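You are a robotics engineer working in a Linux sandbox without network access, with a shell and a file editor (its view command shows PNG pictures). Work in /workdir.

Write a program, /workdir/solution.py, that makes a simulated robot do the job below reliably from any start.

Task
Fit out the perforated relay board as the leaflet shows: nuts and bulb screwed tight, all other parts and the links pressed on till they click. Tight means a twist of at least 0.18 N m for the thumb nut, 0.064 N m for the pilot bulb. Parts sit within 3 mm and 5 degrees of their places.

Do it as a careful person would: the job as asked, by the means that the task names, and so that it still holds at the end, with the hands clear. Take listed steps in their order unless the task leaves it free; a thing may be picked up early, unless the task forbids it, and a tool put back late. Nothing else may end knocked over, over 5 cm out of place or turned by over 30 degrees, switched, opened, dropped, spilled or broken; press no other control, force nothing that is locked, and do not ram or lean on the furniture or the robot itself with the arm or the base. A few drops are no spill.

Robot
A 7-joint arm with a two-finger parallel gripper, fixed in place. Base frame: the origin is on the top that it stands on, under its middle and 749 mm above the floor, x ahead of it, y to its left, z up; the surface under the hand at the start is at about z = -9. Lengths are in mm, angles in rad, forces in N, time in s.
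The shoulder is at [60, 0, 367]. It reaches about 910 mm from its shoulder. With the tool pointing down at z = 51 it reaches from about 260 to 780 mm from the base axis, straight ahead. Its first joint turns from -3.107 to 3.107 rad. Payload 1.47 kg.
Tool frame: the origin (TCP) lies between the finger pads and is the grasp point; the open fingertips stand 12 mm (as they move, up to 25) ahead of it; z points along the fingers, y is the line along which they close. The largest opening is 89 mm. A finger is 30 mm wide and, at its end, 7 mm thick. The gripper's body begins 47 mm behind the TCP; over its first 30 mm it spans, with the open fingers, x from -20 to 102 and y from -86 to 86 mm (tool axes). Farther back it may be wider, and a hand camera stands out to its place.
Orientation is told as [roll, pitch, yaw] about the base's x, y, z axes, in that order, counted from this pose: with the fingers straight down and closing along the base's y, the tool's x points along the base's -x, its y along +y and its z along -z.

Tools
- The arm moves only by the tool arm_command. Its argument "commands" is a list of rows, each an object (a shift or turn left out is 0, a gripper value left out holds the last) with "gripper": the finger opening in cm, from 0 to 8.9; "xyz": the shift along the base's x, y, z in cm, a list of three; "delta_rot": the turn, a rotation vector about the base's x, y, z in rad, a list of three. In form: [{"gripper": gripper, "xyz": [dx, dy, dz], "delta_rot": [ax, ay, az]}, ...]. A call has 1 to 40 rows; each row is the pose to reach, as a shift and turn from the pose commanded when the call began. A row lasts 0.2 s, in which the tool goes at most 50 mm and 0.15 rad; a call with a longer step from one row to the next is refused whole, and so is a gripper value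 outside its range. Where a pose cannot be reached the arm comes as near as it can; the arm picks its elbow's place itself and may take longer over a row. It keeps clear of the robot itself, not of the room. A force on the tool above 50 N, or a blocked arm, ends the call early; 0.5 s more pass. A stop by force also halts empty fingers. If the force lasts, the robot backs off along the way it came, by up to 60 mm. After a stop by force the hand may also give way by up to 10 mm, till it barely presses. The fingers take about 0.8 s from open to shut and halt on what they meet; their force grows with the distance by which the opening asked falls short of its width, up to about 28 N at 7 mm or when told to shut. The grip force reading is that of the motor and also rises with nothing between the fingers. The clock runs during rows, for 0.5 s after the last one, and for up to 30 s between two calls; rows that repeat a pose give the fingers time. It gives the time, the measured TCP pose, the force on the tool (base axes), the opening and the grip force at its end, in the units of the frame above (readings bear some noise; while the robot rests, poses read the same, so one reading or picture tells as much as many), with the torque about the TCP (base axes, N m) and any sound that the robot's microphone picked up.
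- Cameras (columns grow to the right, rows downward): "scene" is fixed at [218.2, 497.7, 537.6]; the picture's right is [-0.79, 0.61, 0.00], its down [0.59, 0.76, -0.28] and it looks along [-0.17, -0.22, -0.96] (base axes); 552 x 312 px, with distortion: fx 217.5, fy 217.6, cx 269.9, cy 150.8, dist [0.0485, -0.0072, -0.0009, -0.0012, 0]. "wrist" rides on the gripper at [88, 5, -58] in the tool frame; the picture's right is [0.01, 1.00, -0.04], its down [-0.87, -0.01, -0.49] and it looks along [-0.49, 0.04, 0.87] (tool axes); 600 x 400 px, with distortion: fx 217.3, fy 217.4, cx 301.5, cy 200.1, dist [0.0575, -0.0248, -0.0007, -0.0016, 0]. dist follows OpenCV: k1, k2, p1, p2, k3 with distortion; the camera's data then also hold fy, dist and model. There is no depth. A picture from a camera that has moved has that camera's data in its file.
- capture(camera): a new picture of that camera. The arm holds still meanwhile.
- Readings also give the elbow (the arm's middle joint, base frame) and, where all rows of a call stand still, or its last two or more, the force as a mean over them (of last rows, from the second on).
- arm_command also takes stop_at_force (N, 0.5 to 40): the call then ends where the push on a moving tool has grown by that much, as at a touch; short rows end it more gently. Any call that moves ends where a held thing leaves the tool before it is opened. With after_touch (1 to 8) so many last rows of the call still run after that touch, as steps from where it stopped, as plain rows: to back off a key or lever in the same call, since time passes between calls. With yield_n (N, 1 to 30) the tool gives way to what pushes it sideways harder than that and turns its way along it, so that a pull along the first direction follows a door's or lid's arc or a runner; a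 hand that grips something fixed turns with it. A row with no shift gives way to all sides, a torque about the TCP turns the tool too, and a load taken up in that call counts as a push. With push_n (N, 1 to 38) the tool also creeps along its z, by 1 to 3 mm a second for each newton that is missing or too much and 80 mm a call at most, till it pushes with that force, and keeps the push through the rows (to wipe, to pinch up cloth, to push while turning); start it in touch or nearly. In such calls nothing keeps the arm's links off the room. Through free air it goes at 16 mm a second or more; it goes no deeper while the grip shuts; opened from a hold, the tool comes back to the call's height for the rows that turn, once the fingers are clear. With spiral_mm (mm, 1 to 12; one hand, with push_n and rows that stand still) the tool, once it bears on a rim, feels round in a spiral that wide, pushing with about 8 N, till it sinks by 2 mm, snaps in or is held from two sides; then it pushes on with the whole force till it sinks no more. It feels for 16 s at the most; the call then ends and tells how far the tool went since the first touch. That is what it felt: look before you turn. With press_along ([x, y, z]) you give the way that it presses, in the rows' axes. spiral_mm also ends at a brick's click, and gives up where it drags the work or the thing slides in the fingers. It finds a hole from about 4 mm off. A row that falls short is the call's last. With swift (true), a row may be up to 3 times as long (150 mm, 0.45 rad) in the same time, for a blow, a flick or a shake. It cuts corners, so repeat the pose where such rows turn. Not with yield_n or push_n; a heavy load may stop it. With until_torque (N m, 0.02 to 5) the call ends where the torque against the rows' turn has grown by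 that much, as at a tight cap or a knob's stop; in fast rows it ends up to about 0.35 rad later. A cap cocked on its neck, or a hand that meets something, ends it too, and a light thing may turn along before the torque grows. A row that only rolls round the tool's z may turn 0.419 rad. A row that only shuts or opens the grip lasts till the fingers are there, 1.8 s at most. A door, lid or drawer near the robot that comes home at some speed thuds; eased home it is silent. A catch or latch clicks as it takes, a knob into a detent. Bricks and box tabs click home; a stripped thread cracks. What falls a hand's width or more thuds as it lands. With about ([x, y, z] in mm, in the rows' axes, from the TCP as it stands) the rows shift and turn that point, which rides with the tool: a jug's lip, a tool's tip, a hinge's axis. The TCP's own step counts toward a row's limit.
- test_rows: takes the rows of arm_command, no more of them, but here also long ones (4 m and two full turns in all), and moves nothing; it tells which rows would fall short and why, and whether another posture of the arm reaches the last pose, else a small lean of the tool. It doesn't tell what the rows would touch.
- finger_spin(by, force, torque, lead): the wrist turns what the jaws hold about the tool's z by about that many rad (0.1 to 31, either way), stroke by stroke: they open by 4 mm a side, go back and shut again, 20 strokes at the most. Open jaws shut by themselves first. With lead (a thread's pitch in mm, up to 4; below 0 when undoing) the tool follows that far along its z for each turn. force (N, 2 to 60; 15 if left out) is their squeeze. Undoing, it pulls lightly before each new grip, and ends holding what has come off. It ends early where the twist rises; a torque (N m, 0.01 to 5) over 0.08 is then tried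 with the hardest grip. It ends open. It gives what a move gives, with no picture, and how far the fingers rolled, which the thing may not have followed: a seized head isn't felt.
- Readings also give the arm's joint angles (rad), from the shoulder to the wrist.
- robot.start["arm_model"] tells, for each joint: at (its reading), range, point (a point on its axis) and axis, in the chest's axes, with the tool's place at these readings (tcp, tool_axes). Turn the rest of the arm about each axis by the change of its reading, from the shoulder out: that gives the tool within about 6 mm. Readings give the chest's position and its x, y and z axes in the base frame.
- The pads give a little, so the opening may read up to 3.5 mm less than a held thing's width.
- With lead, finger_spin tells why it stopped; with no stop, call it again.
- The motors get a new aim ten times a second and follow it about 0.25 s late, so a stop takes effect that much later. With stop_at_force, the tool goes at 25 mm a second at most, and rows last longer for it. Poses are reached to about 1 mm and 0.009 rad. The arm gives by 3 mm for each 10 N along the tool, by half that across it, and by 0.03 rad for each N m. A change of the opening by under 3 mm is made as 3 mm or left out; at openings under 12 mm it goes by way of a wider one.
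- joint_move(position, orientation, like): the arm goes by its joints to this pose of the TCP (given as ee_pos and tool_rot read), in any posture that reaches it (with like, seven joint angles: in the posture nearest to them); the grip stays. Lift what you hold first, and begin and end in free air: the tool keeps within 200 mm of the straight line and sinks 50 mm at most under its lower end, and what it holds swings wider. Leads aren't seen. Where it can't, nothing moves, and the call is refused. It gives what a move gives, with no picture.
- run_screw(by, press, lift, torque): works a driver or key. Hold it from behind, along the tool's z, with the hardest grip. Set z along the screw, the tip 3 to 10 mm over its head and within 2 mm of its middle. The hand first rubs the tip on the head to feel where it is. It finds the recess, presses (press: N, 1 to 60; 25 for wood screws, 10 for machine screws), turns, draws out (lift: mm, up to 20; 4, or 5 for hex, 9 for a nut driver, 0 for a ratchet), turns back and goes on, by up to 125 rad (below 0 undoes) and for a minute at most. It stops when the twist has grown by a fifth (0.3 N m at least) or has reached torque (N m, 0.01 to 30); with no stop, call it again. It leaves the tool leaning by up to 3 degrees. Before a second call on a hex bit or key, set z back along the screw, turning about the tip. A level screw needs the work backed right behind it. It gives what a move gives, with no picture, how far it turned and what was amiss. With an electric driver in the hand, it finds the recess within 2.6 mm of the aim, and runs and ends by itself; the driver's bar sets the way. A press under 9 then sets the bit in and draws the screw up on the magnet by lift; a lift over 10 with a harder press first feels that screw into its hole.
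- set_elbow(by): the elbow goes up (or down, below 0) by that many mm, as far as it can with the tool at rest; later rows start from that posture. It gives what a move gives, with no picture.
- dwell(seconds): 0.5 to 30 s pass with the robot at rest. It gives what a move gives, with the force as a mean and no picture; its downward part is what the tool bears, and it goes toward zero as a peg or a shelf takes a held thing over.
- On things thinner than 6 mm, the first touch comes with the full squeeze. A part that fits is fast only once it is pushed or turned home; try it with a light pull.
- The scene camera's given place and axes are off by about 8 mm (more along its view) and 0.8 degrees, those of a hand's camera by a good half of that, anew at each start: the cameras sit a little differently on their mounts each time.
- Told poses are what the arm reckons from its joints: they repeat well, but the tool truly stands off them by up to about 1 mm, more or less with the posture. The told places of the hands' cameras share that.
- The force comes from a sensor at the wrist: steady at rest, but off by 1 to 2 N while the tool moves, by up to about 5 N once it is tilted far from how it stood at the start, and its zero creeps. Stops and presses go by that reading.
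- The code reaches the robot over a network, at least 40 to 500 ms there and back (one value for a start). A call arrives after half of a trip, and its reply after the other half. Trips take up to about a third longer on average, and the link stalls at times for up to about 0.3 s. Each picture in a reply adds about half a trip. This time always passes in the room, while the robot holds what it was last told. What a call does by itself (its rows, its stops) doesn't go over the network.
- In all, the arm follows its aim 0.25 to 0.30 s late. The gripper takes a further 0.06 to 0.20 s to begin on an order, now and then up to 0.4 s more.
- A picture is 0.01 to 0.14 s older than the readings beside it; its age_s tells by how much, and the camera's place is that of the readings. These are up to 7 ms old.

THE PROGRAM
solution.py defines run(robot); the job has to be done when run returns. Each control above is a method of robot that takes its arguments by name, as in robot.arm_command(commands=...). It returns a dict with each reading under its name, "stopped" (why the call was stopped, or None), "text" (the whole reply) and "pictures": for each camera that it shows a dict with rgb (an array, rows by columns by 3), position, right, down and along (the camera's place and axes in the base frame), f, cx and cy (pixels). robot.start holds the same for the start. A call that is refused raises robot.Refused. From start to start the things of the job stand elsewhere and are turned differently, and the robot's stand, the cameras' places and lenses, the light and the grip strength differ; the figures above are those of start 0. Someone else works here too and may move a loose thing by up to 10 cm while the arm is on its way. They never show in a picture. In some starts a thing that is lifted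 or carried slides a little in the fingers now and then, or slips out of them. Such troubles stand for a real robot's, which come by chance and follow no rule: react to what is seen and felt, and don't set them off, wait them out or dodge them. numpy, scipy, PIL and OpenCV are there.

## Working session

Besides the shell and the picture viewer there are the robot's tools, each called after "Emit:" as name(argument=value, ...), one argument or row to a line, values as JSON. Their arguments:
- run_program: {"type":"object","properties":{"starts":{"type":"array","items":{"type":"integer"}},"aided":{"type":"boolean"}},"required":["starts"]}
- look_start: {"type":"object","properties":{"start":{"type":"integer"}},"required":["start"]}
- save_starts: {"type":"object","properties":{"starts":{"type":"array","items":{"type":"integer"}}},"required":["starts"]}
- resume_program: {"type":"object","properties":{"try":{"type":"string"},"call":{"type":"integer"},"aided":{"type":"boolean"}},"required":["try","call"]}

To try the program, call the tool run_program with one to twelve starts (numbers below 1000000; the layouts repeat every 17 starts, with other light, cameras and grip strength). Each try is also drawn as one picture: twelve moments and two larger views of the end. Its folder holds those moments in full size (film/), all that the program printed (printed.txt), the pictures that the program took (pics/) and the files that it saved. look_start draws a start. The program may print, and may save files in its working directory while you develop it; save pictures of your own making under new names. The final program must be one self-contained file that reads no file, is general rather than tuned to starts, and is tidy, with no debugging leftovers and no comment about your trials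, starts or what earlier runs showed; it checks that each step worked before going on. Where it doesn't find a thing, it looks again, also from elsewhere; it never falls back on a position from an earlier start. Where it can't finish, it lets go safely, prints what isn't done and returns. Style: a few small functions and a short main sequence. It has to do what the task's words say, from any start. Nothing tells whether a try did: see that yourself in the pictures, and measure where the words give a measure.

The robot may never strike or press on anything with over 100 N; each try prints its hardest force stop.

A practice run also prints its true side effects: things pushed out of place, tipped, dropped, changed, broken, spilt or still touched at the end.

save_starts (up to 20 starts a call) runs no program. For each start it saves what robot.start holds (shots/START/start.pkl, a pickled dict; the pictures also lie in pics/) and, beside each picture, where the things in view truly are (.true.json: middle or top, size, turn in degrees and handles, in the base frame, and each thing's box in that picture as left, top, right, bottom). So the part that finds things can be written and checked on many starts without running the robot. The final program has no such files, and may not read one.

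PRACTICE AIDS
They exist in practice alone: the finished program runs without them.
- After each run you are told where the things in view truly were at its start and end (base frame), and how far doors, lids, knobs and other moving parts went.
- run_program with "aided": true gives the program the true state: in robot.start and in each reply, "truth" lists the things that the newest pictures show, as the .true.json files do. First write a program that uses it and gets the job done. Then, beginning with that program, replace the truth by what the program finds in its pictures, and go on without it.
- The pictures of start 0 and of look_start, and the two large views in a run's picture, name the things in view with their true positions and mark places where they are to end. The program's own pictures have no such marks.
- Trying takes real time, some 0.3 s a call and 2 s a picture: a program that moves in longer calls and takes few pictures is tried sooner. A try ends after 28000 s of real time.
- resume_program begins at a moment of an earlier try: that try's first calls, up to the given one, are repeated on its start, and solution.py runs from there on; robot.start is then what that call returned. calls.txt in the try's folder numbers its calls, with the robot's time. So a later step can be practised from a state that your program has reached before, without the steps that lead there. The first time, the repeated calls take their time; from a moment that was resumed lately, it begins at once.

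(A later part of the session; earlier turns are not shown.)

Emit:
run_program(
  starts=[34,35,41,45,46,49],
  aided=true,
)

```text
start 34: the program crashed; ended at 68 s after 28 calls; force stops 0; side effects: none; picture: runs/016_start34/film.png
truly, at the start (base frame, mm): mounting rail middle [355.0, 71.0, 10.0], turned 31.0 degrees; thumb nut middle [321.0, -63.0, 1.0], turned -89.0 degrees; grey overload relay middle [151.0, 584.0, 35.0], turned 131.0 degrees; red dial cover middle [259.0, 592.0, -3.0], turned -76.0 degrees; blue terminal link middle [-32.0, 507.0, 19.0], turned -59.0 degrees; red terminal link middle [8.0, 440.0, 19.0], turned -59.0 degrees; blue overload relay middle [207.0, 536.0, 35.0], turned 108.0 degrees; white dial cover middle [77.0, 656.0, -3.0], turned -45.0 degrees; yellow terminal link middle [-12.0, 474.0, 19.0], turned -59.0 degrees; green terminal link middle [29.0, 407.0, 19.0], turned -59.0 degrees; grey terminal block middle [353.0, 13.0, 14.0], turned -40.0 degrees; blue terminal block middle [426.0, -126.0, 14.0], turned -46.0 degrees; green terminal block middle [409.0, -53.0, 14.0], turned -56.0 degrees; safety breaker middle [106.0, 432.0, 9.0], turned -50.0 degrees; surface switch middle [67.0, 490.0, 3.0], turned -60.0 degrees; fuse base middle [20.0, 570.0, 2.0], turned -49.0 degrees
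truly, at the end (base frame, mm): mounting rail middle [355.0, 71.0, 10.0], turned 31.0 degrees; thumb nut middle [321.0, -63.0, 1.0], turned -89.0 degrees; grey overload relay middle [151.0, 584.0, 35.0], turned 131.0 degrees; blue terminal link middle [-32.0, 507.0, 19.0], turned -59.0 degrees; red terminal link middle [8.0, 440.0, 19.0], turned -59.0 degrees; blue overload relay middle [207.0, 536.0, 35.0], turned 108.0 degrees; white dial cover middle [77.0, 656.0, -3.0], turned -45.0 degrees; yellow terminal link middle [-12.0, 474.0, 19.0], turned -59.0 degrees; green terminal link middle [29.0, 407.0, 19.0], turned -59.0 degrees; grey terminal block middle [353.0, 13.0, 14.0], turned -40.0 degrees; safety breaker middle [106.0, 432.0, 9.0], turned -50.0 degrees; surface switch middle [67.0, 490.0, 3.0], turned -60.0 degrees; fuse base middle [20.0, 570.0, 2.0], turned -49.0 degrees; batten lampholder middle [455.0, 45.0, 8.0], turned -44.0 degrees; pilot bulb middle [535.0, -18.0, 26.0], turned -59.0 degrees; relay board leaflet middle [460.0, 434.0, 121.0], turned -58.0 degrees
Traceback (most recent call last):
  File "solution.py", line 1178, in run
    bench.survey()
    ~~~~~~~~~~~~^^
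  File "solution.py", line 913, in survey
    views = [self.look_down(apply(self.table, (x, y, 0)), (-1) ** k) for k, (x, y) in enumerate(stops[:8] + [(0, -150)] + stops[8:])]
             ~~~~~~~~~~~~~~^^^^^^^^^^^^^^^^^^^^^^^^^^^^^^^^^^^^^^^^^
  File "solution.py", line 884, in look_down
    return self.look_at(np.r_[point[:2], self.table[2, 3] + 150], 0.9 * side, 0, 0.35, 65)
           ~~~~~~~~~~~~^^^^^^^^^^^^^^^^^^^^^^^^^^^^^^^^^^^^^^^^^^^^^^^^^^^^^^^^^^^^^^^^^^^
  File "solution.py", line 879, in look_at
    self.go(pose)
    ~~~~~~~^^^^^^
  File "solution.py", line 865, in go
    self.arm.travel(pose, height, gap)
    ~~~~~~~~~~~~~~~^^^^^^^^^^^^^^^^^^^
  File "solution.py", line 677, in travel
    raise Trouble(f"the arm did not get there ({self.reply['stopped']})")
<run_path>.Trouble: the arm did not get there (stopped in row 13: the arm was blocked (arm near the robot's body); the commanded pose is now the measured one)

start 35: the program crashed; ended at 80 s after 33 calls; force stops 0; side effects: none; picture: runs/016_start35/film.png
truly, at the start (base frame, mm): mounting rail middle [484.0, 52.0, 14.0], turned 64.0 degrees; thumb nut middle [349.0, -111.0, 8.0], turned 5.0 degrees; thumb nut middle [495.0, -118.0, 8.0], turned -62.0 degrees; grey overload relay middle [199.0, 419.0, 43.0], turned -38.0 degrees; red dial cover middle [206.0, 506.0, 4.0], turned -70.0 degrees; blue terminal link middle [-33.0, 344.0, 27.0], turned -39.0 degrees; red terminal link middle [29.0, 294.0, 27.0], turned -39.0 degrees; blue overload relay middle [128.0, 486.0, 43.0], turned -50.0 degrees; white dial cover middle [117.0, 549.0, 4.0], turned -26.0 degrees; yellow terminal link middle [-2.0, 319.0, 27.0], turned -39.0 degrees; green terminal link middle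 [61.0, 269.0, 27.0], turned -39.0 degrees; grey terminal block middle [540.0, 29.0, 22.0], turned -26.0 degrees; blue terminal block middle [578.0, 23.0, 22.0], turned -20.0 degrees; green terminal block middle [625.0, -93.0, 22.0], turned -21.0 degrees; safety breaker middle [148.0, 310.0, 17.0], turned -41.0 degrees; surface switch middle [72.0, 388.0, 10.0], turned -57.0 degrees
truly, at the end (base frame, mm): mounting rail middle [484.0, 52.0, 14.0], turned 64.0 degrees; thumb nut middle [495.0, -118.0, 8.0], turned -62.0 degrees; grey overload relay middle [199.0, 419.0, 43.0], turned -38.0 degrees; red dial cover middle [206.0, 506.0, 4.0], turned -70.0 degrees; blue terminal link middle [-33.0, 344.0, 27.0], turned -39.0 degrees; red terminal link middle [29.0, 294.0, 27.0], turned -39.0 degrees; blue overload relay middle [128.0, 486.0, 43.0], turned -50.0 degrees; white dial cover middle [117.0, 549.0, 4.0], turned -26.0 degrees; yellow terminal link middle [-2.0, 319.0, 27.0], turned -39.0 degrees; green terminal link middle [61.0, 269.0, 27.0], turned -39.0 degrees; grey terminal block middle [540.0, 29.0, 22.0], turned -26.0 degrees; safety breaker middle [148.0, 310.0, 17.0], turned -41.0 degrees; surface switch middle [72.0, 388.0, 10.0], turned -57.0 degrees; fuse base middle [21.0, 438.0, 9.0], turned -52.0 degrees; batten lampholder middle [622.0, 89.0, 15.0], turned -1.0 degrees; relay board leaflet middle [479.0, 417.0, 136.0], turned -40.0 degrees
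Traceback (most recent call last):
  File "solution.py", line 1178, in run
    bench.survey()
    ~~~~~~~~~~~~^^
  File "solution.py", line 913, in survey
    views = [self.look_down(apply(self.table, (x, y, 0)), (-1) ** k) for k, (x, y) in enumerate(stops[:8] + [(0, -150)] + stops[8:])]
             ~~~~~~~~~~~~~~^^^^^^^^^^^^^^^^^^^^^^^^^^^^^^^^^^^^^^^^^
  File "solution.py", line 884, in look_down
    return self.look_at(np.r_[point[:2], self.table[2, 3] + 150], 0.9 * side, 0, 0.35, 65)
           ~~~~~~~~~~~~^^^^^^^^^^^^^^^^^^^^^^^^^^^^^^^^^^^^^^^^^^^^^^^^^^^^^^^^^^^^^^^^^^^
  File "solution.py", line 879, in look_at
    self.go(pose)
    ~~~~~~~^^^^^^
  File "solution.py", line 865, in go
    self.arm.travel(pose, height, gap)
    ~~~~~~~~~~~~~~~^^^^^^^^^^^^^^^^^^^
  File "solution.py", line 677, in travel
    raise Trouble(f"the arm did not get there ({self.reply['stopped']})")
<run_path>.Trouble: the arm did not get there (None)

start 41: the program crashed; ended at 114 s after 49 calls; force stops 0; side effects: none; picture: runs/016_start41/film.png
truly, at the start (base frame, mm): mounting rail middle [142.0, -378.0, 14.0], turned -39.0 degrees; thumb nut middle [-1.0, -411.0, 4.0], turned -148.0 degrees; grey overload relay middle [491.0, -34.0, 38.0], turned 48.0 degrees; red dial cover middle [552.0, 31.0, 1.0], turned -101.0 degrees; blue terminal link middle [417.0, 135.0, 23.0], turned -129.0 degrees; red terminal link middle [369.0, 75.0, 23.0], turned -129.0 degrees; blue overload relay middle [463.0, -105.0, 38.0], turned 51.0 degrees; white dial cover middle [521.0, 143.0, 1.0], turned -174.0 degrees; yellow terminal link middle [393.0, 105.0, 23.0], turned -129.0 degrees; green terminal link middle [346.0, 46.0, 23.0], turned -129.0 degrees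; grey terminal block middle [93.0, -402.0, 18.0], turned -148.0 degrees; blue terminal block middle [65.0, -453.0, 18.0], turned -105.0 degrees; green terminal block middle [-85.0, -463.0, 18.0], turned -110.0 degrees; safety breaker middle [408.0, 22.0, 13.0], turned -105.0 degrees; surface switch middle [348.0, -15.0, 6.0], turned -120.0 degrees; fuse base middle [473.0, 75.0, 6.0], turned -131.0 degrees
truly, at the end (base frame, mm): mounting rail middle [142.0, -378.0, 14.0], turned -39.0 degrees; grey overload relay middle [491.0, -34.0, 38.0], turned 48.0 degrees; red dial cover middle [552.0, 31.0, 1.0], turned -101.0 degrees; blue terminal link middle [417.0, 135.0, 23.0], turned -129.0 degrees; red terminal link middle [369.0, 75.0, 23.0], turned -129.0 degrees; blue overload relay middle [463.0, -105.0, 38.0], turned 51.0 degrees; white dial cover middle [521.0, 143.0, 1.0], turned -174.0 degrees; yellow terminal link middle [393.0, 105.0, 23.0], turned -129.0 degrees; green terminal link middle [346.0, 46.0, 23.0], turned -129.0 degrees; grey terminal block middle [93.0, -402.0, 18.0], turned -148.0 degrees; blue terminal block middle [65.0, -453.0, 18.0], turned -105.0 degrees; green terminal block middle [-85.0, -463.0, 18.0], turned -110.0 degrees; safety breaker middle [408.0, 22.0, 13.0], turned -105.0 degrees; surface switch middle [348.0, -15.0, 6.0], turned -120.0 degrees; fuse base middle [473.0, 75.0, 6.0], turned -131.0 degrees; fuse carrier middle [77.0, -544.0, 19.0], turned -129.0 degrees
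Traceback (most recent call last):
  File "solution.py", line 1178, in run
    bench.survey()
    ~~~~~~~~~~~~^^
  File "solution.py", line 913, in survey
    views = [self.look_down(apply(self.table, (x, y, 0)), (-1) ** k) for k, (x, y) in enumerate(stops[:8] + [(0, -150)] + stops[8:])]
             ~~~~~~~~~~~~~~^^^^^^^^^^^^^^^^^^^^^^^^^^^^^^^^^^^^^^^^^
  File "solution.py", line 884, in look_down
    return self.look_at(np.r_[point[:2], self.table[2, 3] + 150], 0.9 * side, 0, 0.35, 65)
           ~~~~~~~~~~~~^^^^^^^^^^^^^^^^^^^^^^^^^^^^^^^^^^^^^^^^^^^^^^^^^^^^^^^^^^^^^^^^^^^
  File "solution.py", line 879, in look_at
    self.go(pose)
    ~~~~~~~^^^^^^
  File "solution.py", line 865, in go
    self.arm.travel(pose, height, gap)
    ~~~~~~~~~~~~~~~^^^^^^^^^^^^^^^^^^^
  File "solution.py", line 677, in travel
    raise Trouble(f"the arm did not get there ({self.reply['stopped']})")
<run_path>.Trouble: the arm did not get there (None)

start 45: the program crashed; ended at 108 s after 44 calls; force stops 0; side effects: none; picture: runs/016_start45/film.png
truly, at the start (base frame, mm): mounting rail middle [331.0, -513.0, 14.0], turned 1.0 degrees; thumb nut middle [180.0, -566.0, 4.0], turned -84.0 degrees; thumb nut middle [275.0, -673.0, 4.0], turned -79.0 degrees; grey overload relay middle [404.0, -104.0, 38.0], turned -93.0 degrees; red dial cover middle [388.0, 94.0, 1.0], turned -73.0 degrees; blue overload relay middle [443.0, 28.0, 38.0], turned -115.0 degrees; white dial cover middle [277.0, 141.0, 1.0], turned -78.0 degrees; grey terminal block middle [284.0, -569.0, 18.0], turned -117.0 degrees; blue terminal block middle [367.0, -602.0, 18.0], turned -85.0 degrees; green terminal block middle [336.0, -719.0, 18.0], turned -84.0 degrees; safety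 breaker middle [283.0, -90.0, 13.0], turned -100.0 degrees; surface switch middle [305.0, -15.0, 6.0], turned -145.0 degrees; fuse base middle [496.0, -569.0, 6.0], turned 11.0 degrees; fuse carrier middle [388.0, -682.0, 19.0], turned -89.0 degrees; batten lampholder middle [300.0, 93.0, 11.0], turned -95.0 degrees; pilot bulb middle [442.0, -680.0, 30.0], turned -89.0 degrees
truly, at the end (base frame, mm): mounting rail middle [331.0, -513.0, 14.0], turned 1.0 degrees; thumb nut middle [180.0, -566.0, 4.0], turned -84.0 degrees; thumb nut middle [275.0, -673.0, 4.0], turned -79.0 degrees; grey overload relay middle [404.0, -104.0, 38.0], turned -93.0 degrees; red dial cover middle [388.0, 94.0, 1.0], turned -73.0 degrees; blue terminal link middle [212.0, 57.0, 23.0], turned -89.0 degrees; red terminal link middle [214.0, -20.0, 23.0], turned -89.0 degrees; blue overload relay middle [443.0, 28.0, 38.0], turned -115.0 degrees; white dial cover middle [277.0, 141.0, 1.0], turned -78.0 degrees; yellow terminal link middle [213.0, 18.0, 23.0], turned -89.0 degrees; green terminal link middle [215.0, -58.0, 23.0], turned -89.0 degrees; grey terminal block middle [284.0, -569.0, 18.0], turned -117.0 degrees; blue terminal block middle [367.0, -602.0, 18.0], turned -85.0 degrees; green terminal block middle [336.0, -719.0, 18.0], turned -84.0 degrees; safety breaker middle [283.0, -90.0, 13.0], turned -100.0 degrees; surface switch middle [305.0, -15.0, 6.0], turned -145.0 degrees
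Traceback (most recent call last):
  File "solution.py", line 1178, in run
    bench.survey()
    ~~~~~~~~~~~~^^
  File "solution.py", line 913, in survey
    views = [self.look_down(apply(self.table, (x, y, 0)), (-1) ** k) for k, (x, y) in enumerate(stops[:8] + [(0, -150)] + stops[8:])]
             ~~~~~~~~~~~~~~^^^^^^^^^^^^^^^^^^^^^^^^^^^^^^^^^^^^^^^^^
  File "solution.py", line 884, in look_down
    return self.look_at(np.r_[point[:2], self.table[2, 3] + 150], 0.9 * side, 0, 0.35, 65)
           ~~~~~~~~~~~~^^^^^^^^^^^^^^^^^^^^^^^^^^^^^^^^^^^^^^^^^^^^^^^^^^^^^^^^^^^^^^^^^^^
  File "solution.py", line 879, in look_at
    self.go(pose)
    ~~~~~~~^^^^^^
  File "solution.py", line 865, in go
    self.arm.travel(pose, height, gap)
    ~~~~~~~~~~~~~~~^^^^^^^^^^^^^^^^^^^
  File "solution.py", line 677, in travel
    raise Trouble(f"the arm did not get there ({self.reply['stopped']})")
<run_path>.Trouble: the arm did not get there (None)

start 46: the program crashed; ended at 102 s after 45 calls; force stops 0; side effects: none; picture: runs/016_start46/film.png
truly, at the start (base frame, mm): mounting rail middle [227.0, -287.0, 15.0], turned -30.0 degrees; thumb nut middle [61.0, -267.0, 6.0], turned -139.0 degrees; thumb nut middle [93.0, -331.0, 6.0], turned -115.0 degrees; grey overload relay middle [490.0, 60.0, 38.0], turned -126.0 degrees; red dial cover middle [591.0, 221.0, 2.0], turned -147.0 degrees; blue terminal link middle [423.0, 258.0, 23.0], turned -120.0 degrees; red terminal link middle [386.0, 194.0, 23.0], turned -120.0 degrees; blue overload relay middle [578.0, 144.0, 38.0], turned -137.0 degrees; white dial cover middle [663.0, 155.0, 2.0], turned -84.0 degrees; yellow terminal link middle [405.0, 226.0, 23.0], turned -120.0 degrees; green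 terminal link middle [367.0, 162.0, 23.0], turned -120.0 degrees; grey terminal block middle [194.0, -325.0, 19.0], turned -146.0 degrees; blue terminal block middle [138.0, -357.0, 19.0], turned -91.0 degrees; safety breaker middle [459.0, 201.0, 14.0], turned 142.0 degrees; surface switch middle [292.0, -419.0, 8.0], turned 147.0 degrees; fuse base middle [494.0, 277.0, 7.0], turned -132.0 degrees
truly, at the end (base frame, mm): mounting rail middle [227.0, -287.0, 15.0], turned -30.0 degrees; thumb nut middle [61.0, -267.0, 6.0], turned -139.0 degrees; thumb nut middle [93.0, -331.0, 6.0], turned -115.0 degrees; grey overload relay middle [490.0, 60.0, 38.0], turned -126.0 degrees; red dial cover middle [591.0, 221.0, 2.0], turned -147.0 degrees; blue terminal link middle [423.0, 258.0, 23.0], turned -120.0 degrees; red terminal link middle [386.0, 194.0, 23.0], turned -120.0 degrees; blue overload relay middle [578.0, 144.0, 38.0], turned -137.0 degrees; white dial cover middle [663.0, 155.0, 2.0], turned -84.0 degrees; yellow terminal link middle [405.0, 226.0, 23.0], turned -120.0 degrees; green terminal link middle [367.0, 162.0, 23.0], turned -120.0 degrees; grey terminal block middle [194.0, -325.0, 19.0], turned -146.0 degrees; blue terminal block middle [138.0, -357.0, 19.0], turned -91.0 degrees; safety breaker middle [459.0, 201.0, 14.0], turned 142.0 degrees; surface switch middle [292.0, -419.0, 8.0], turned 147.0 degrees; fuse base middle [494.0, 277.0, 7.0], turned -132.0 degrees
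Traceback (most recent call last):
  File "solution.py", line 1178, in run
    bench.survey()
    ~~~~~~~~~~~~^^
  File "solution.py", line 913, in survey
    views = [self.look_down(apply(self.table, (x, y, 0)), (-1) ** k) for k, (x, y) in enumerate(stops[:8] + [(0, -150)] + stops[8:])]
             ~~~~~~~~~~~~~~^^^^^^^^^^^^^^^^^^^^^^^^^^^^^^^^^^^^^^^^^
  File "solution.py", line 884, in look_down
    return self.look_at(np.r_[point[:2], self.table[2, 3] + 150], 0.9 * side, 0, 0.35, 65)
           ~~~~~~~~~~~~^^^^^^^^^^^^^^^^^^^^^^^^^^^^^^^^^^^^^^^^^^^^^^^^^^^^^^^^^^^^^^^^^^^
  File "solution.py", line 879, in look_at
    self.go(pose)
    ~~~~~~~^^^^^^
  File "solution.py", line 865, in go
    self.arm.travel(pose, height, gap)
    ~~~~~~~~~~~~~~~^^^^^^^^^^^^^^^^^^^
  File "solution.py", line 677, in travel
    raise Trouble(f"the arm did not get there ({self.reply['stopped']})")
<run_path>.Trouble: the arm did not get there (None)

start 49: the program crashed; ended at 99 s after 43 calls; force stops 0; side effects: none; picture: runs/016_start49/film.png
truly, at the start (base frame, mm): mounting rail middle [325.0, 31.0, 13.0], turned -8.0 degrees; thumb nut middle [189.0, 3.0, 3.0], turned -129.0 degrees; thumb nut middle [336.0, -68.0, 3.0], turned -115.0 degrees; grey overload relay middle [463.0, 454.0, 36.0], turned -79.0 degrees; red dial cover middle [334.0, 546.0, -1.0], turned -124.0 degrees; blue terminal link middle [296.0, 611.0, 21.0], turned -98.0 degrees; red terminal link middle [281.0, 499.0, 21.0], turned -98.0 degrees; blue overload relay middle [480.0, 540.0, 36.0], turned -96.0 degrees; white dial cover middle [554.0, 554.0, -1.0], turned -103.0 degrees; yellow terminal link middle [291.0, 574.0, 21.0], turned -98.0 degrees; green terminal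 link middle [286.0, 536.0, 21.0], turned -98.0 degrees; grey terminal block middle [159.0, -138.0, 16.0], turned -112.0 degrees; blue terminal block middle [292.0, -96.0, 16.0], turned -97.0 degrees; green terminal block middle [290.0, -40.0, 16.0], turned -117.0 degrees; safety breaker middle [347.0, 435.0, 11.0], turned -112.0 degrees; surface switch middle [380.0, 499.0, 5.0], turned -106.0 degrees
truly, at the end (base frame, mm): mounting rail middle [325.0, 31.0, 13.0], turned -8.0 degrees; thumb nut middle [189.0, 3.0, 3.0], turned -129.0 degrees; grey overload relay middle [463.0, 454.0, 36.0], turned -79.0 degrees; red dial cover middle [334.0, 546.0, -1.0], turned -124.0 degrees; blue terminal link middle [296.0, 611.0, 21.0], turned -98.0 degrees; red terminal link middle [281.0, 499.0, 21.0], turned -98.0 degrees; blue overload relay middle [480.0, 540.0, 36.0], turned -96.0 degrees; white dial cover middle [554.0, 554.0, -1.0], turned -103.0 degrees; yellow terminal link middle [291.0, 574.0, 21.0], turned -98.0 degrees; green terminal link middle [286.0, 536.0, 21.0], turned -98.0 degrees; green terminal block middle [290.0, -40.0, 16.0], turned -117.0 degrees; safety breaker middle [347.0, 435.0, 11.0], turned -112.0 degrees; surface switch middle [380.0, 499.0, 5.0], turned -106.0 degrees; fuse base middle [370.0, 639.0, 4.0], turned -107.0 degrees
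Traceback (most recent call last):
  File "solution.py", line 1178, in run
    bench.survey()
    ~~~~~~~~~~~~^^
  File "solution.py", line 913, in survey
    views = [self.look_down(apply(self.table, (x, y, 0)), (-1) ** k) for k, (x, y) in enumerate(stops[:8] + [(0, -150)] + stops[8:])]
             ~~~~~~~~~~~~~~^^^^^^^^^^^^^^^^^^^^^^^^^^^^^^^^^^^^^^^^^
  File "solution.py", line 884, in look_down
    return self.look_at(np.r_[point[:2], self.table[2, 3] + 150], 0.9 * side, 0, 0.35, 65)
           ~~~~~~~~~~~~^^^^^^^^^^^^^^^^^^^^^^^^^^^^^^^^^^^^^^^^^^^^^^^^^^^^^^^^^^^^^^^^^^^
  File "solution.py", line 879, in look_at
    self.go(pose)
    ~~~~~~~^^^^^^
  File "solution.py", line 865, in go
    self.arm.travel(pose, height, gap)
    ~~~~~~~~~~~~~~~^^^^^^^^^^^^^^^^^^^
  File "solution.py", line 677, in travel
    raise Trouble(f"the arm did not get there ({self.reply['stopped']})")
<run_path>.Trouble: the arm did not get there (None)
```

```bash
cd /workdir && wc -l src/*.py dev/*.py && cat dev/lg.sh dev/build.sh
```

```text
   87 src/10_base.py
  177 src/15_parts.py
   92 src/20_view.py
   62 src/30_fit.py
   66 src/35_light.py
   56 src/37_find.py
  145 src/50_arm.py
  107 src/55_board.py
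  166 src/60_bench.py
   66 src/70_plan.py
  157 src/80_work.py
   28 dev/cam.py
    4 dev/embed.py
   37 dev/hook.py
   22 dev/mock.py
   45 dev/off.py
    2 dev/sh.py
    6 dev/surv.py
   66 dev/tune.py
   38 dev/x_common.py
   49 dev/x_full.py
   34 dev/x_survey.py
   32 dev/x_try.py
   34 dev/x_try2.py
   48 dev/xlib.py
 1626 total
#!/bin/bash
# compact log: dev/lg.sh run
grep -v capture /workdir/runs/$1/log.txt | sed -E 's/J \[[^]]*\]//; s/; the commanded pose[^|;]*//g; s/; stopped in row.*//; s/\| stopped in row[^|]*$//; s/the force on the tool changed by as much as was asked/FORCE/; s/it sank and bears again, or is held from two sides/SANK/; s/mean force: \[[^]]*\]//; s/arm_com //; s/ g-1//; s/stopped in //; s/the tool went since the first touch/went/; s/  +/ /g; s/^([0-9]+) [0-9]+ /\1 /'
cd /workdir && cat src/*.py dev/hook.py dev/x_full.py "$@" > solution.py && python3 -m pyflakes solution.py 2>/dev/null; python3 -c "import solution"
```

```bash
cd /workdir && cat src/10_base.py src/15_parts.py
```

```text
"""Fits out the relay practice board as its leaflet shows, using the hand camera, touch and sound.

Lengths are in mm, angles in rad, forces in N; poses are 4x4 matrices in the robot's base frame.
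"""
import re
from dataclasses import dataclass, field
from functools import cached_property, lru_cache
from itertools import product

import cv2
import numpy as np
from scipy import ndimage
from scipy.optimize import least_squares
from scipy.spatial import ConvexHull
from scipy.spatial.transform import Rotation

PI = np.pi


class Trouble(Exception):
    """A step did not work."""


# ---------------------------------------------------------------- geometry

def shift(x=0.0, y=0.0, z=0.0):
    pose = np.eye(4)
    pose[:3, 3] = x, y, z
    return pose


def turn(x=0.0, y=0.0, z=0.0):
    pose = np.eye(4)
    pose[:3, :3] = cv2.Rodrigues(np.array([x, y, z], float))[0]
    return pose


def nudge(step):
    """The pose made of a shift and a rotation vector."""
    return shift(*step[:3]) @ turn(*step[3:6])


def inv(pose):
    return np.linalg.inv(pose)


def apply(pose, points):
    return np.asarray(points, float) @ pose[:3, :3].T + pose[:3, 3]


def rotvec(pose):
    return Rotation.from_matrix(pose[:3, :3]).as_rotvec()


def steps(pose):
    """The shift and the rotation vector of a pose."""
    return np.r_[pose[:3, 3], rotvec(pose)]


def norm(vectors):
    return np.linalg.norm(vectors, axis=-1)


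def unit(vectors):
    return vectors / np.maximum(norm(vectors), 1e-9)[..., None]


def wrap(angle):
    return (angle + PI) % (2 * PI) - PI


def heading(pose):
    """The direction of a pose's x axis, seen from above."""
    return np.arctan2(pose[1, 0], pose[0, 0])


def grid(*axes):
    return np.stack(np.meshgrid(*axes, indexing="ij"), -1).astype(float)


def best_of(pairs):
    """The pair with the highest score."""
    return max(pairs, key=lambda pair: pair[0])


DOWN = turn(x=PI)
TOOL_ZERO = turn(y=PI)


# ---------------------------------------------------------------- the parts, at their nominal size

COLOURS = {  # red, green and blue where the board's grey reads 100
    "grey": (96, 95, 91), "steel": (104, 104, 102), "slate": (87, 85, 82), "black": (36, 35, 33),
    "cream": (131, 127, 119), "white": (140, 138, 132), "sky": (52, 76, 106), "blue": (40, 52, 92),
    "green": (45, 78, 43), "lime": (109, 133, 69), "yellow": (130, 103, 30), "orange": (135, 72, 27),
    "red": (114, 39, 33), "brown": (85, 50, 39), "brass": (80, 62, 32), "bronze": (38, 21, 7), "copper": (82, 57, 40),
    "wood": (82, 63, 44)}
SIDES = (-1, 1)
BOARD = (165, 120, 16)  # half its length, half its width, its height


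class Solid:
    """A convex body of one colour."""

    def __init__(self, colour, corners):
        self.colour, self.corners = colour, np.reshape(corners, (-1, 3)).astype(float)
        self.planes = np.unique(ConvexHull(self.corners).equations.round(4), axis=0)

    def hit(self, origins, rays):
        """How far each ray goes to the solid (inf if it misses), and the normal there."""
        slopes = rays @ self.planes[:, :3].T + 1e-9
        lengths = -(origins @ self.planes[:, :3].T + self.planes[:, 3]) / slopes
        entries = np.where(slopes < 0, lengths, 0)
        entry, leave = entries.max(-1), np.where(slopes > 0, lengths, np.inf).min(-1)
        return np.where(entry < leave, entry, np.inf), self.planes[entries.argmax(-1), :3]


def corners_of(solids):
    return np.vstack([solid.corners for solid in solids])


def box(colour, *spans, bevel=0):
    """A box from its three spans; a single number is half of a centred span."""
    corners = np.array(list(product(*(span if np.ndim(span) else (-span, span) for span in spans))))
    return Solid(colour, corners - bevel * np.sign(corners - corners.mean(0)) * (1 - np.eye(3))[:, None])


def spun(colour, outline, x=0, y=0):
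    """A body of revolution from pairs of radius and height."""
    return Solid(colour, [(x + r * np.cos(a), y + r * np.sin(a), z) for r, z in outline for a in np.arange(20) * PI / 10])


def peg(colour, radius, low, high, x=0, y=0):
    return spun(colour, [(radius, low), (radius, high)], x, y)


def relay(colour):
    return [box(colour, 22.6, (-11.5, 31), (57, 80)), box(colour, 22.6, (0, 31), (11, 57)), box("black", 22.6, 29.5, (0, 11)),
            box(colour, 22.6, (-30.8, -17), (11, 41.5)), box("black", 22.5, (-17, 0), (11, 57)),
            box("grey", 22.6, (1.5, 22.5), (77, 80.8)), box("grey", 22.6, (22.4, 31), (77, 82.7)),
            peg("blue", 5, 80, 85, -13.2, 11.7), peg("red", 2.8, 80, 82.5, .5, 11), peg("green", 3.3, 80, 84, 13, 8),
            box("black", (6, 19.7), (14.6, 22.4), (80, 81.1)),
            *(peg(ring, radius, z, z + rise, x, y) for ring, radius, rise in (("orange", 3.6, .8), ("black", 1.4, .9))
              for xs, y, z in (((-15.7, -5.2, 5.2, 15.7), -5.3, 80), ((-16, 0, 16), -24.4, 41.5)) for x in xs),
            *(box("copper", (x - 1, x + 1), (31, 46), (64.3, 66.3)) for x in (-12, 1.3, 14.5))]


def block(colour, label):
    body = [(x, side * y, z) for x in (-7.5, 7.5) for side in SIDES for y, z in ((24, 7), (24, 30), (17.2, 44))]
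    return [Solid(colour, body), box(colour, 7.5, (18.5, 24), (0, 7)), box(colour, 7.5, (-24, -18.5), (0, 7)),
            box(label, 7, 4.1, (43, 44.2)), *(peg("steel", 3.8, 43, 44.5, 0, y) for y in (-10.5, 10.5))]


def cover(colour):
    return [spun(colour, [(8.1, 0), (8.1, 10), (7.1, 11)])]


def link(colour, half):
    bend = [shift(z=34.8 - half) @ turn(y=-a) for a in np.linspace(0, PI, 7)]
    ring = [(half + 2.1 * np.cos(a), 2.1 * np.sin(a), 0) for a in np.arange(8) * PI / 4]
    rings = [apply(pose, ring) for pose in [shift(z=10), *bend, shift(z=10) @ turn(y=PI)]]
    return [*(Solid(colour, pair) for pair in zip(rings, rings[1:])), *(peg("copper", 1.3, 0, 10, x) for x in (-half, half))]


RAIL = [box("steel", 150, 13.5, (0, 1)),
        *(box("steel", 150, (side * 12.5, side * y), (z, 7.5)) for side in SIDES for y, z in ((13.5, 0), (17.5, 6.5))),
        *(peg("black", 2.7, 1, 13.5, x) for x in (-84, -14)), *(peg("orange", 2.7, 1, 13.5, x) for x in (40, 70, 100))]
NUT = [peg("black", 12.6, 8, 17.7), peg("brass", 6.7, 0, 8)]
FUSE_BASE = [box("cream", 12.7, 27.8, (0, 10.6), bevel=.8), box("brass", 7.3, 7.2, (10, 12)),
             *(box("cream", 12.5, (side * 7.2, side * 20.7), (9, 20.8)) for side in SIDES),
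             *(box("cream", (side * 7.3, side * 12.5), 8, (9, 20.8)) for side in SIDES),
             *(peg("steel", 2.8, 10, 12, 0, y) for y in (-23.7, 23.7))]
BREAKER = [box("black", 16.5, 33, (0, 26.2), bevel=2), box("red", 6.7, (-13.4, -2.7), (26, 34.6)),
           box("white", 13.1, (3.5, 11.6), (26, 26.6)), *(peg("steel", 3, 26, 27, x, y) for x in (-8, 8) for y in (-25, 25))]
SWITCH = [box("cream", 17.4, 26, (0, 16.7), bevel=2.5), box("lime", 6.9, (-8.7, 19.1), (16, 21.4)),
          peg("steel", 2.4, 16, 18, 0, -17.7)]
LAMPHOLDER = [box("cream", 23, 23, (0, 11.3), bevel=3.3), spun("cream", [(20, 11), (12, 18)]), peg("cream", 12.5, 17, 31.3),
              peg("bronze", 7.4, 31, 31.4), *(peg("steel", 2.6, 10, 11.8, x, y) for x in (-17, 17) for y in (-17, 17))]
BULB = [spun("orange", [(6.2, 19.8), (11.3, 29), (13.8, 37), (14.1, 44), (13.2, 51), (9.9, 56.5), (4, 60)]),
        peg("steel", 6.2, 0, 20)]
CARRIER = [box("brown", 9.8, 17.9, (9, 24.7), bevel=.8), box("white", 4.2, 8.3, (24, 24.9)), peg("brass", 5, 0, 9)]
ROUND = 24
X, Y = 0, 1


@dataclass(eq=False)
class Part:
    """One part of the kit. Its frame stands under it, and is turned like its host's once it is in place."""
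    name: str
    solids: list
    folds: int = 1  # how many turns about its z look alike
    grips: list = ()  # each: the axis to close along, the width, the point to hold and how far the fingertips go past it
    host: "Part" = None
    seat: tuple = (0, 0, 0)  # its place in the host's frame
    entry: tuple = (0, 0)  # heights over the seat: where it meets the host's rim, and below which it has gone in
    rack: tuple = (0, 0, 0, 0)  # what it is laid out on: half the length and width, the height, and that of its foot
    thread: tuple = None  # the torque to reach and the lead
    clicks: bool = True
    pose: np.ndarray = None
    rack_pose: np.ndarray = None
    mounted: bool = False
    failed_grasps: list = field(default_factory=list)

    def resize(self, size):
        self.solids = [Solid(solid.colour, solid.corners * size) for solid in self.solids]
        self.grips = [(axis, *(np.multiply(length, size) for length in lengths)) for axis, *lengths in self.grips]
        self.seat, self.entry, self.rack = (np.multiply(lengths, size) for lengths in (self.seat, self.entry, self.rack))
        return self

    @property
    def goal(self):
        return self.host.pose @ shift(*self.seat)

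    @property
    def corners(self):
        return corners_of(self.solids)

    def alike(self, pose):
        """The poses that cannot be told from this one."""
        return [pose @ turn(z=2 * PI * k / self.folds) for k in range(self.folds)]


def kit(size):
    """The board, and after it the parts in the leaflet's order."""
    board = Part("board", [box("grey", *BOARD[:2], (-BOARD[2], 0)), *(peg("steel", 3, 0, 14, x, 52) for x in (-135, 135))])
    rail = Part("rail", RAIL, 1, [(Y, 35, (x, 0, 7), 5.3) for x in (0, 30, -30, 60, -60)], board, (0, 52, 0), (14, 5),
                rack=(120, 13, 10, 11.5), clicks=False)
    nuts = [Part(f"{side} nut", NUT, ROUND, [(X, 25.2, (0, 0, 14), 4.5)], board, (x, 52, 1), (12, 8.5), thread=(0.27, 0.7))
            for side, x in (("left", -135), ("right", 135))]
    relays = [Part(f"{name} relay", relay(colour), 1, [(X, 45.2, (0, 0, 60), 15)], rail, (x, 0, 1), (12.5, 10))
              for name, colour, x in (("grey", "grey", -84), ("blue", "sky", -14))]
    blocks = [Part(f"{name} block", block(colour, label), 2, [(Y, 48, (0, 0, 25), 8), (X, 15, (0, 0, 36), 16)], rail,
                   (x, 0, 1), (6.5, 3.5))
              for name, colour, label, x in (("grey", "slate", "white", 40), ("blue", "blue", "white", 70),
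                                             ("green", "green", "yellow", 100))]
    covers = [Part(f"{colour} cover", cover(colour), ROUND, [(X, 16.2, (0, 0, 7), 3.5)], host, (-13.2, 11.6, 80.5), (4.5, 2.7))
              for colour, host in zip(("red", "white"), relays)]
    links = [Part(f"{colour} link", link(colour, half), 2, [(X, 2 * half + 4.2, (0, 0, 25), 8), (Y, 4.2, (0, 0, 28), 6)],
                  host, seat, (10.5, 6), rack=(24, 12, 21, 9))
             for colour, half, host, seat in zip(("blue", "yellow", "red", "green"), (5.2, 5.2, 8, 8), relays * 2,
                                                 [(0, -5.3, 73)] * 2 + [(-8, -24.4, 34.5), (8, -24.4, 34.5)])]
    front = [Part(name, solids, folds, grips, board, (x, -62, 0), (10, 6.5)) for name, solids, folds, grips, x in (
        ("fuse base", FUSE_BASE, 2, [(X, 25.4, (0, 0, 15), 10), (Y, 55.6, (0, 0, 6), 4)], -118),
        ("breaker", BREAKER, 1, [(X, 33, (0, 0, 19), 12), (Y, 66, (0, 0, 19), 12)], -46),
        ("switch", SWITCH, 1, [(X, 34.8, (0, 0, 10), 7), (Y, 52, (0, 0, 10), 7)], 30),
        ("lampholder", LAMPHOLDER, 4, [(X, 46, (0, 0, 5), 3), (X, 25, (0, 0, 26), 7)], 110))]
    bulb = Part("bulb", BULB, ROUND, [(X, 28.2, (0, 0, 40), 10)], front[3], (0, 0, 13.5), (18, 9),
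                rack=(26, 26, 19, 4), thread=(0.1, 2.0))
    carrier = Part("fuse carrier", CARRIER, 2, [(X, 19.6, (0, 0, 19), 6), (Y, 35.8, (0, 0, 19), 6)], front[0],
                   (0, 0, 12.3), (9.7, 8), rack=(26, 26, 19, 11))
    return [part.resize(size) for part in (board, rail, *nuts, *relays, *blocks, *covers, *links, *front, bulb, carrier)]


def fingertip(gap):
    """How far the fingertips stand ahead of the TCP."""
    return np.sqrt(55 ** 2 - (gap / 2 - 9) ** 2) - 29.9


def hand(gap):
    """The spans of the boxes that make up the hand's half on the tool's +y side."""
    side, tip = gap / 2, fingertip(gap)
    return np.array([[(-15, 15), (side, side + 8), (-60, tip)], [(-19, 19), (side, side + 17), (-60, tip - 36)],
                     [(-19, 19), (side, side + 34), (-60, tip - 48)], [(-20, 20), (-1, side + 50), (-90, -47)],
                     [(0, 104), (-1, 40), (-110, -47)], [(-48, 48), (-1, 55), (-280, -77)]])
```

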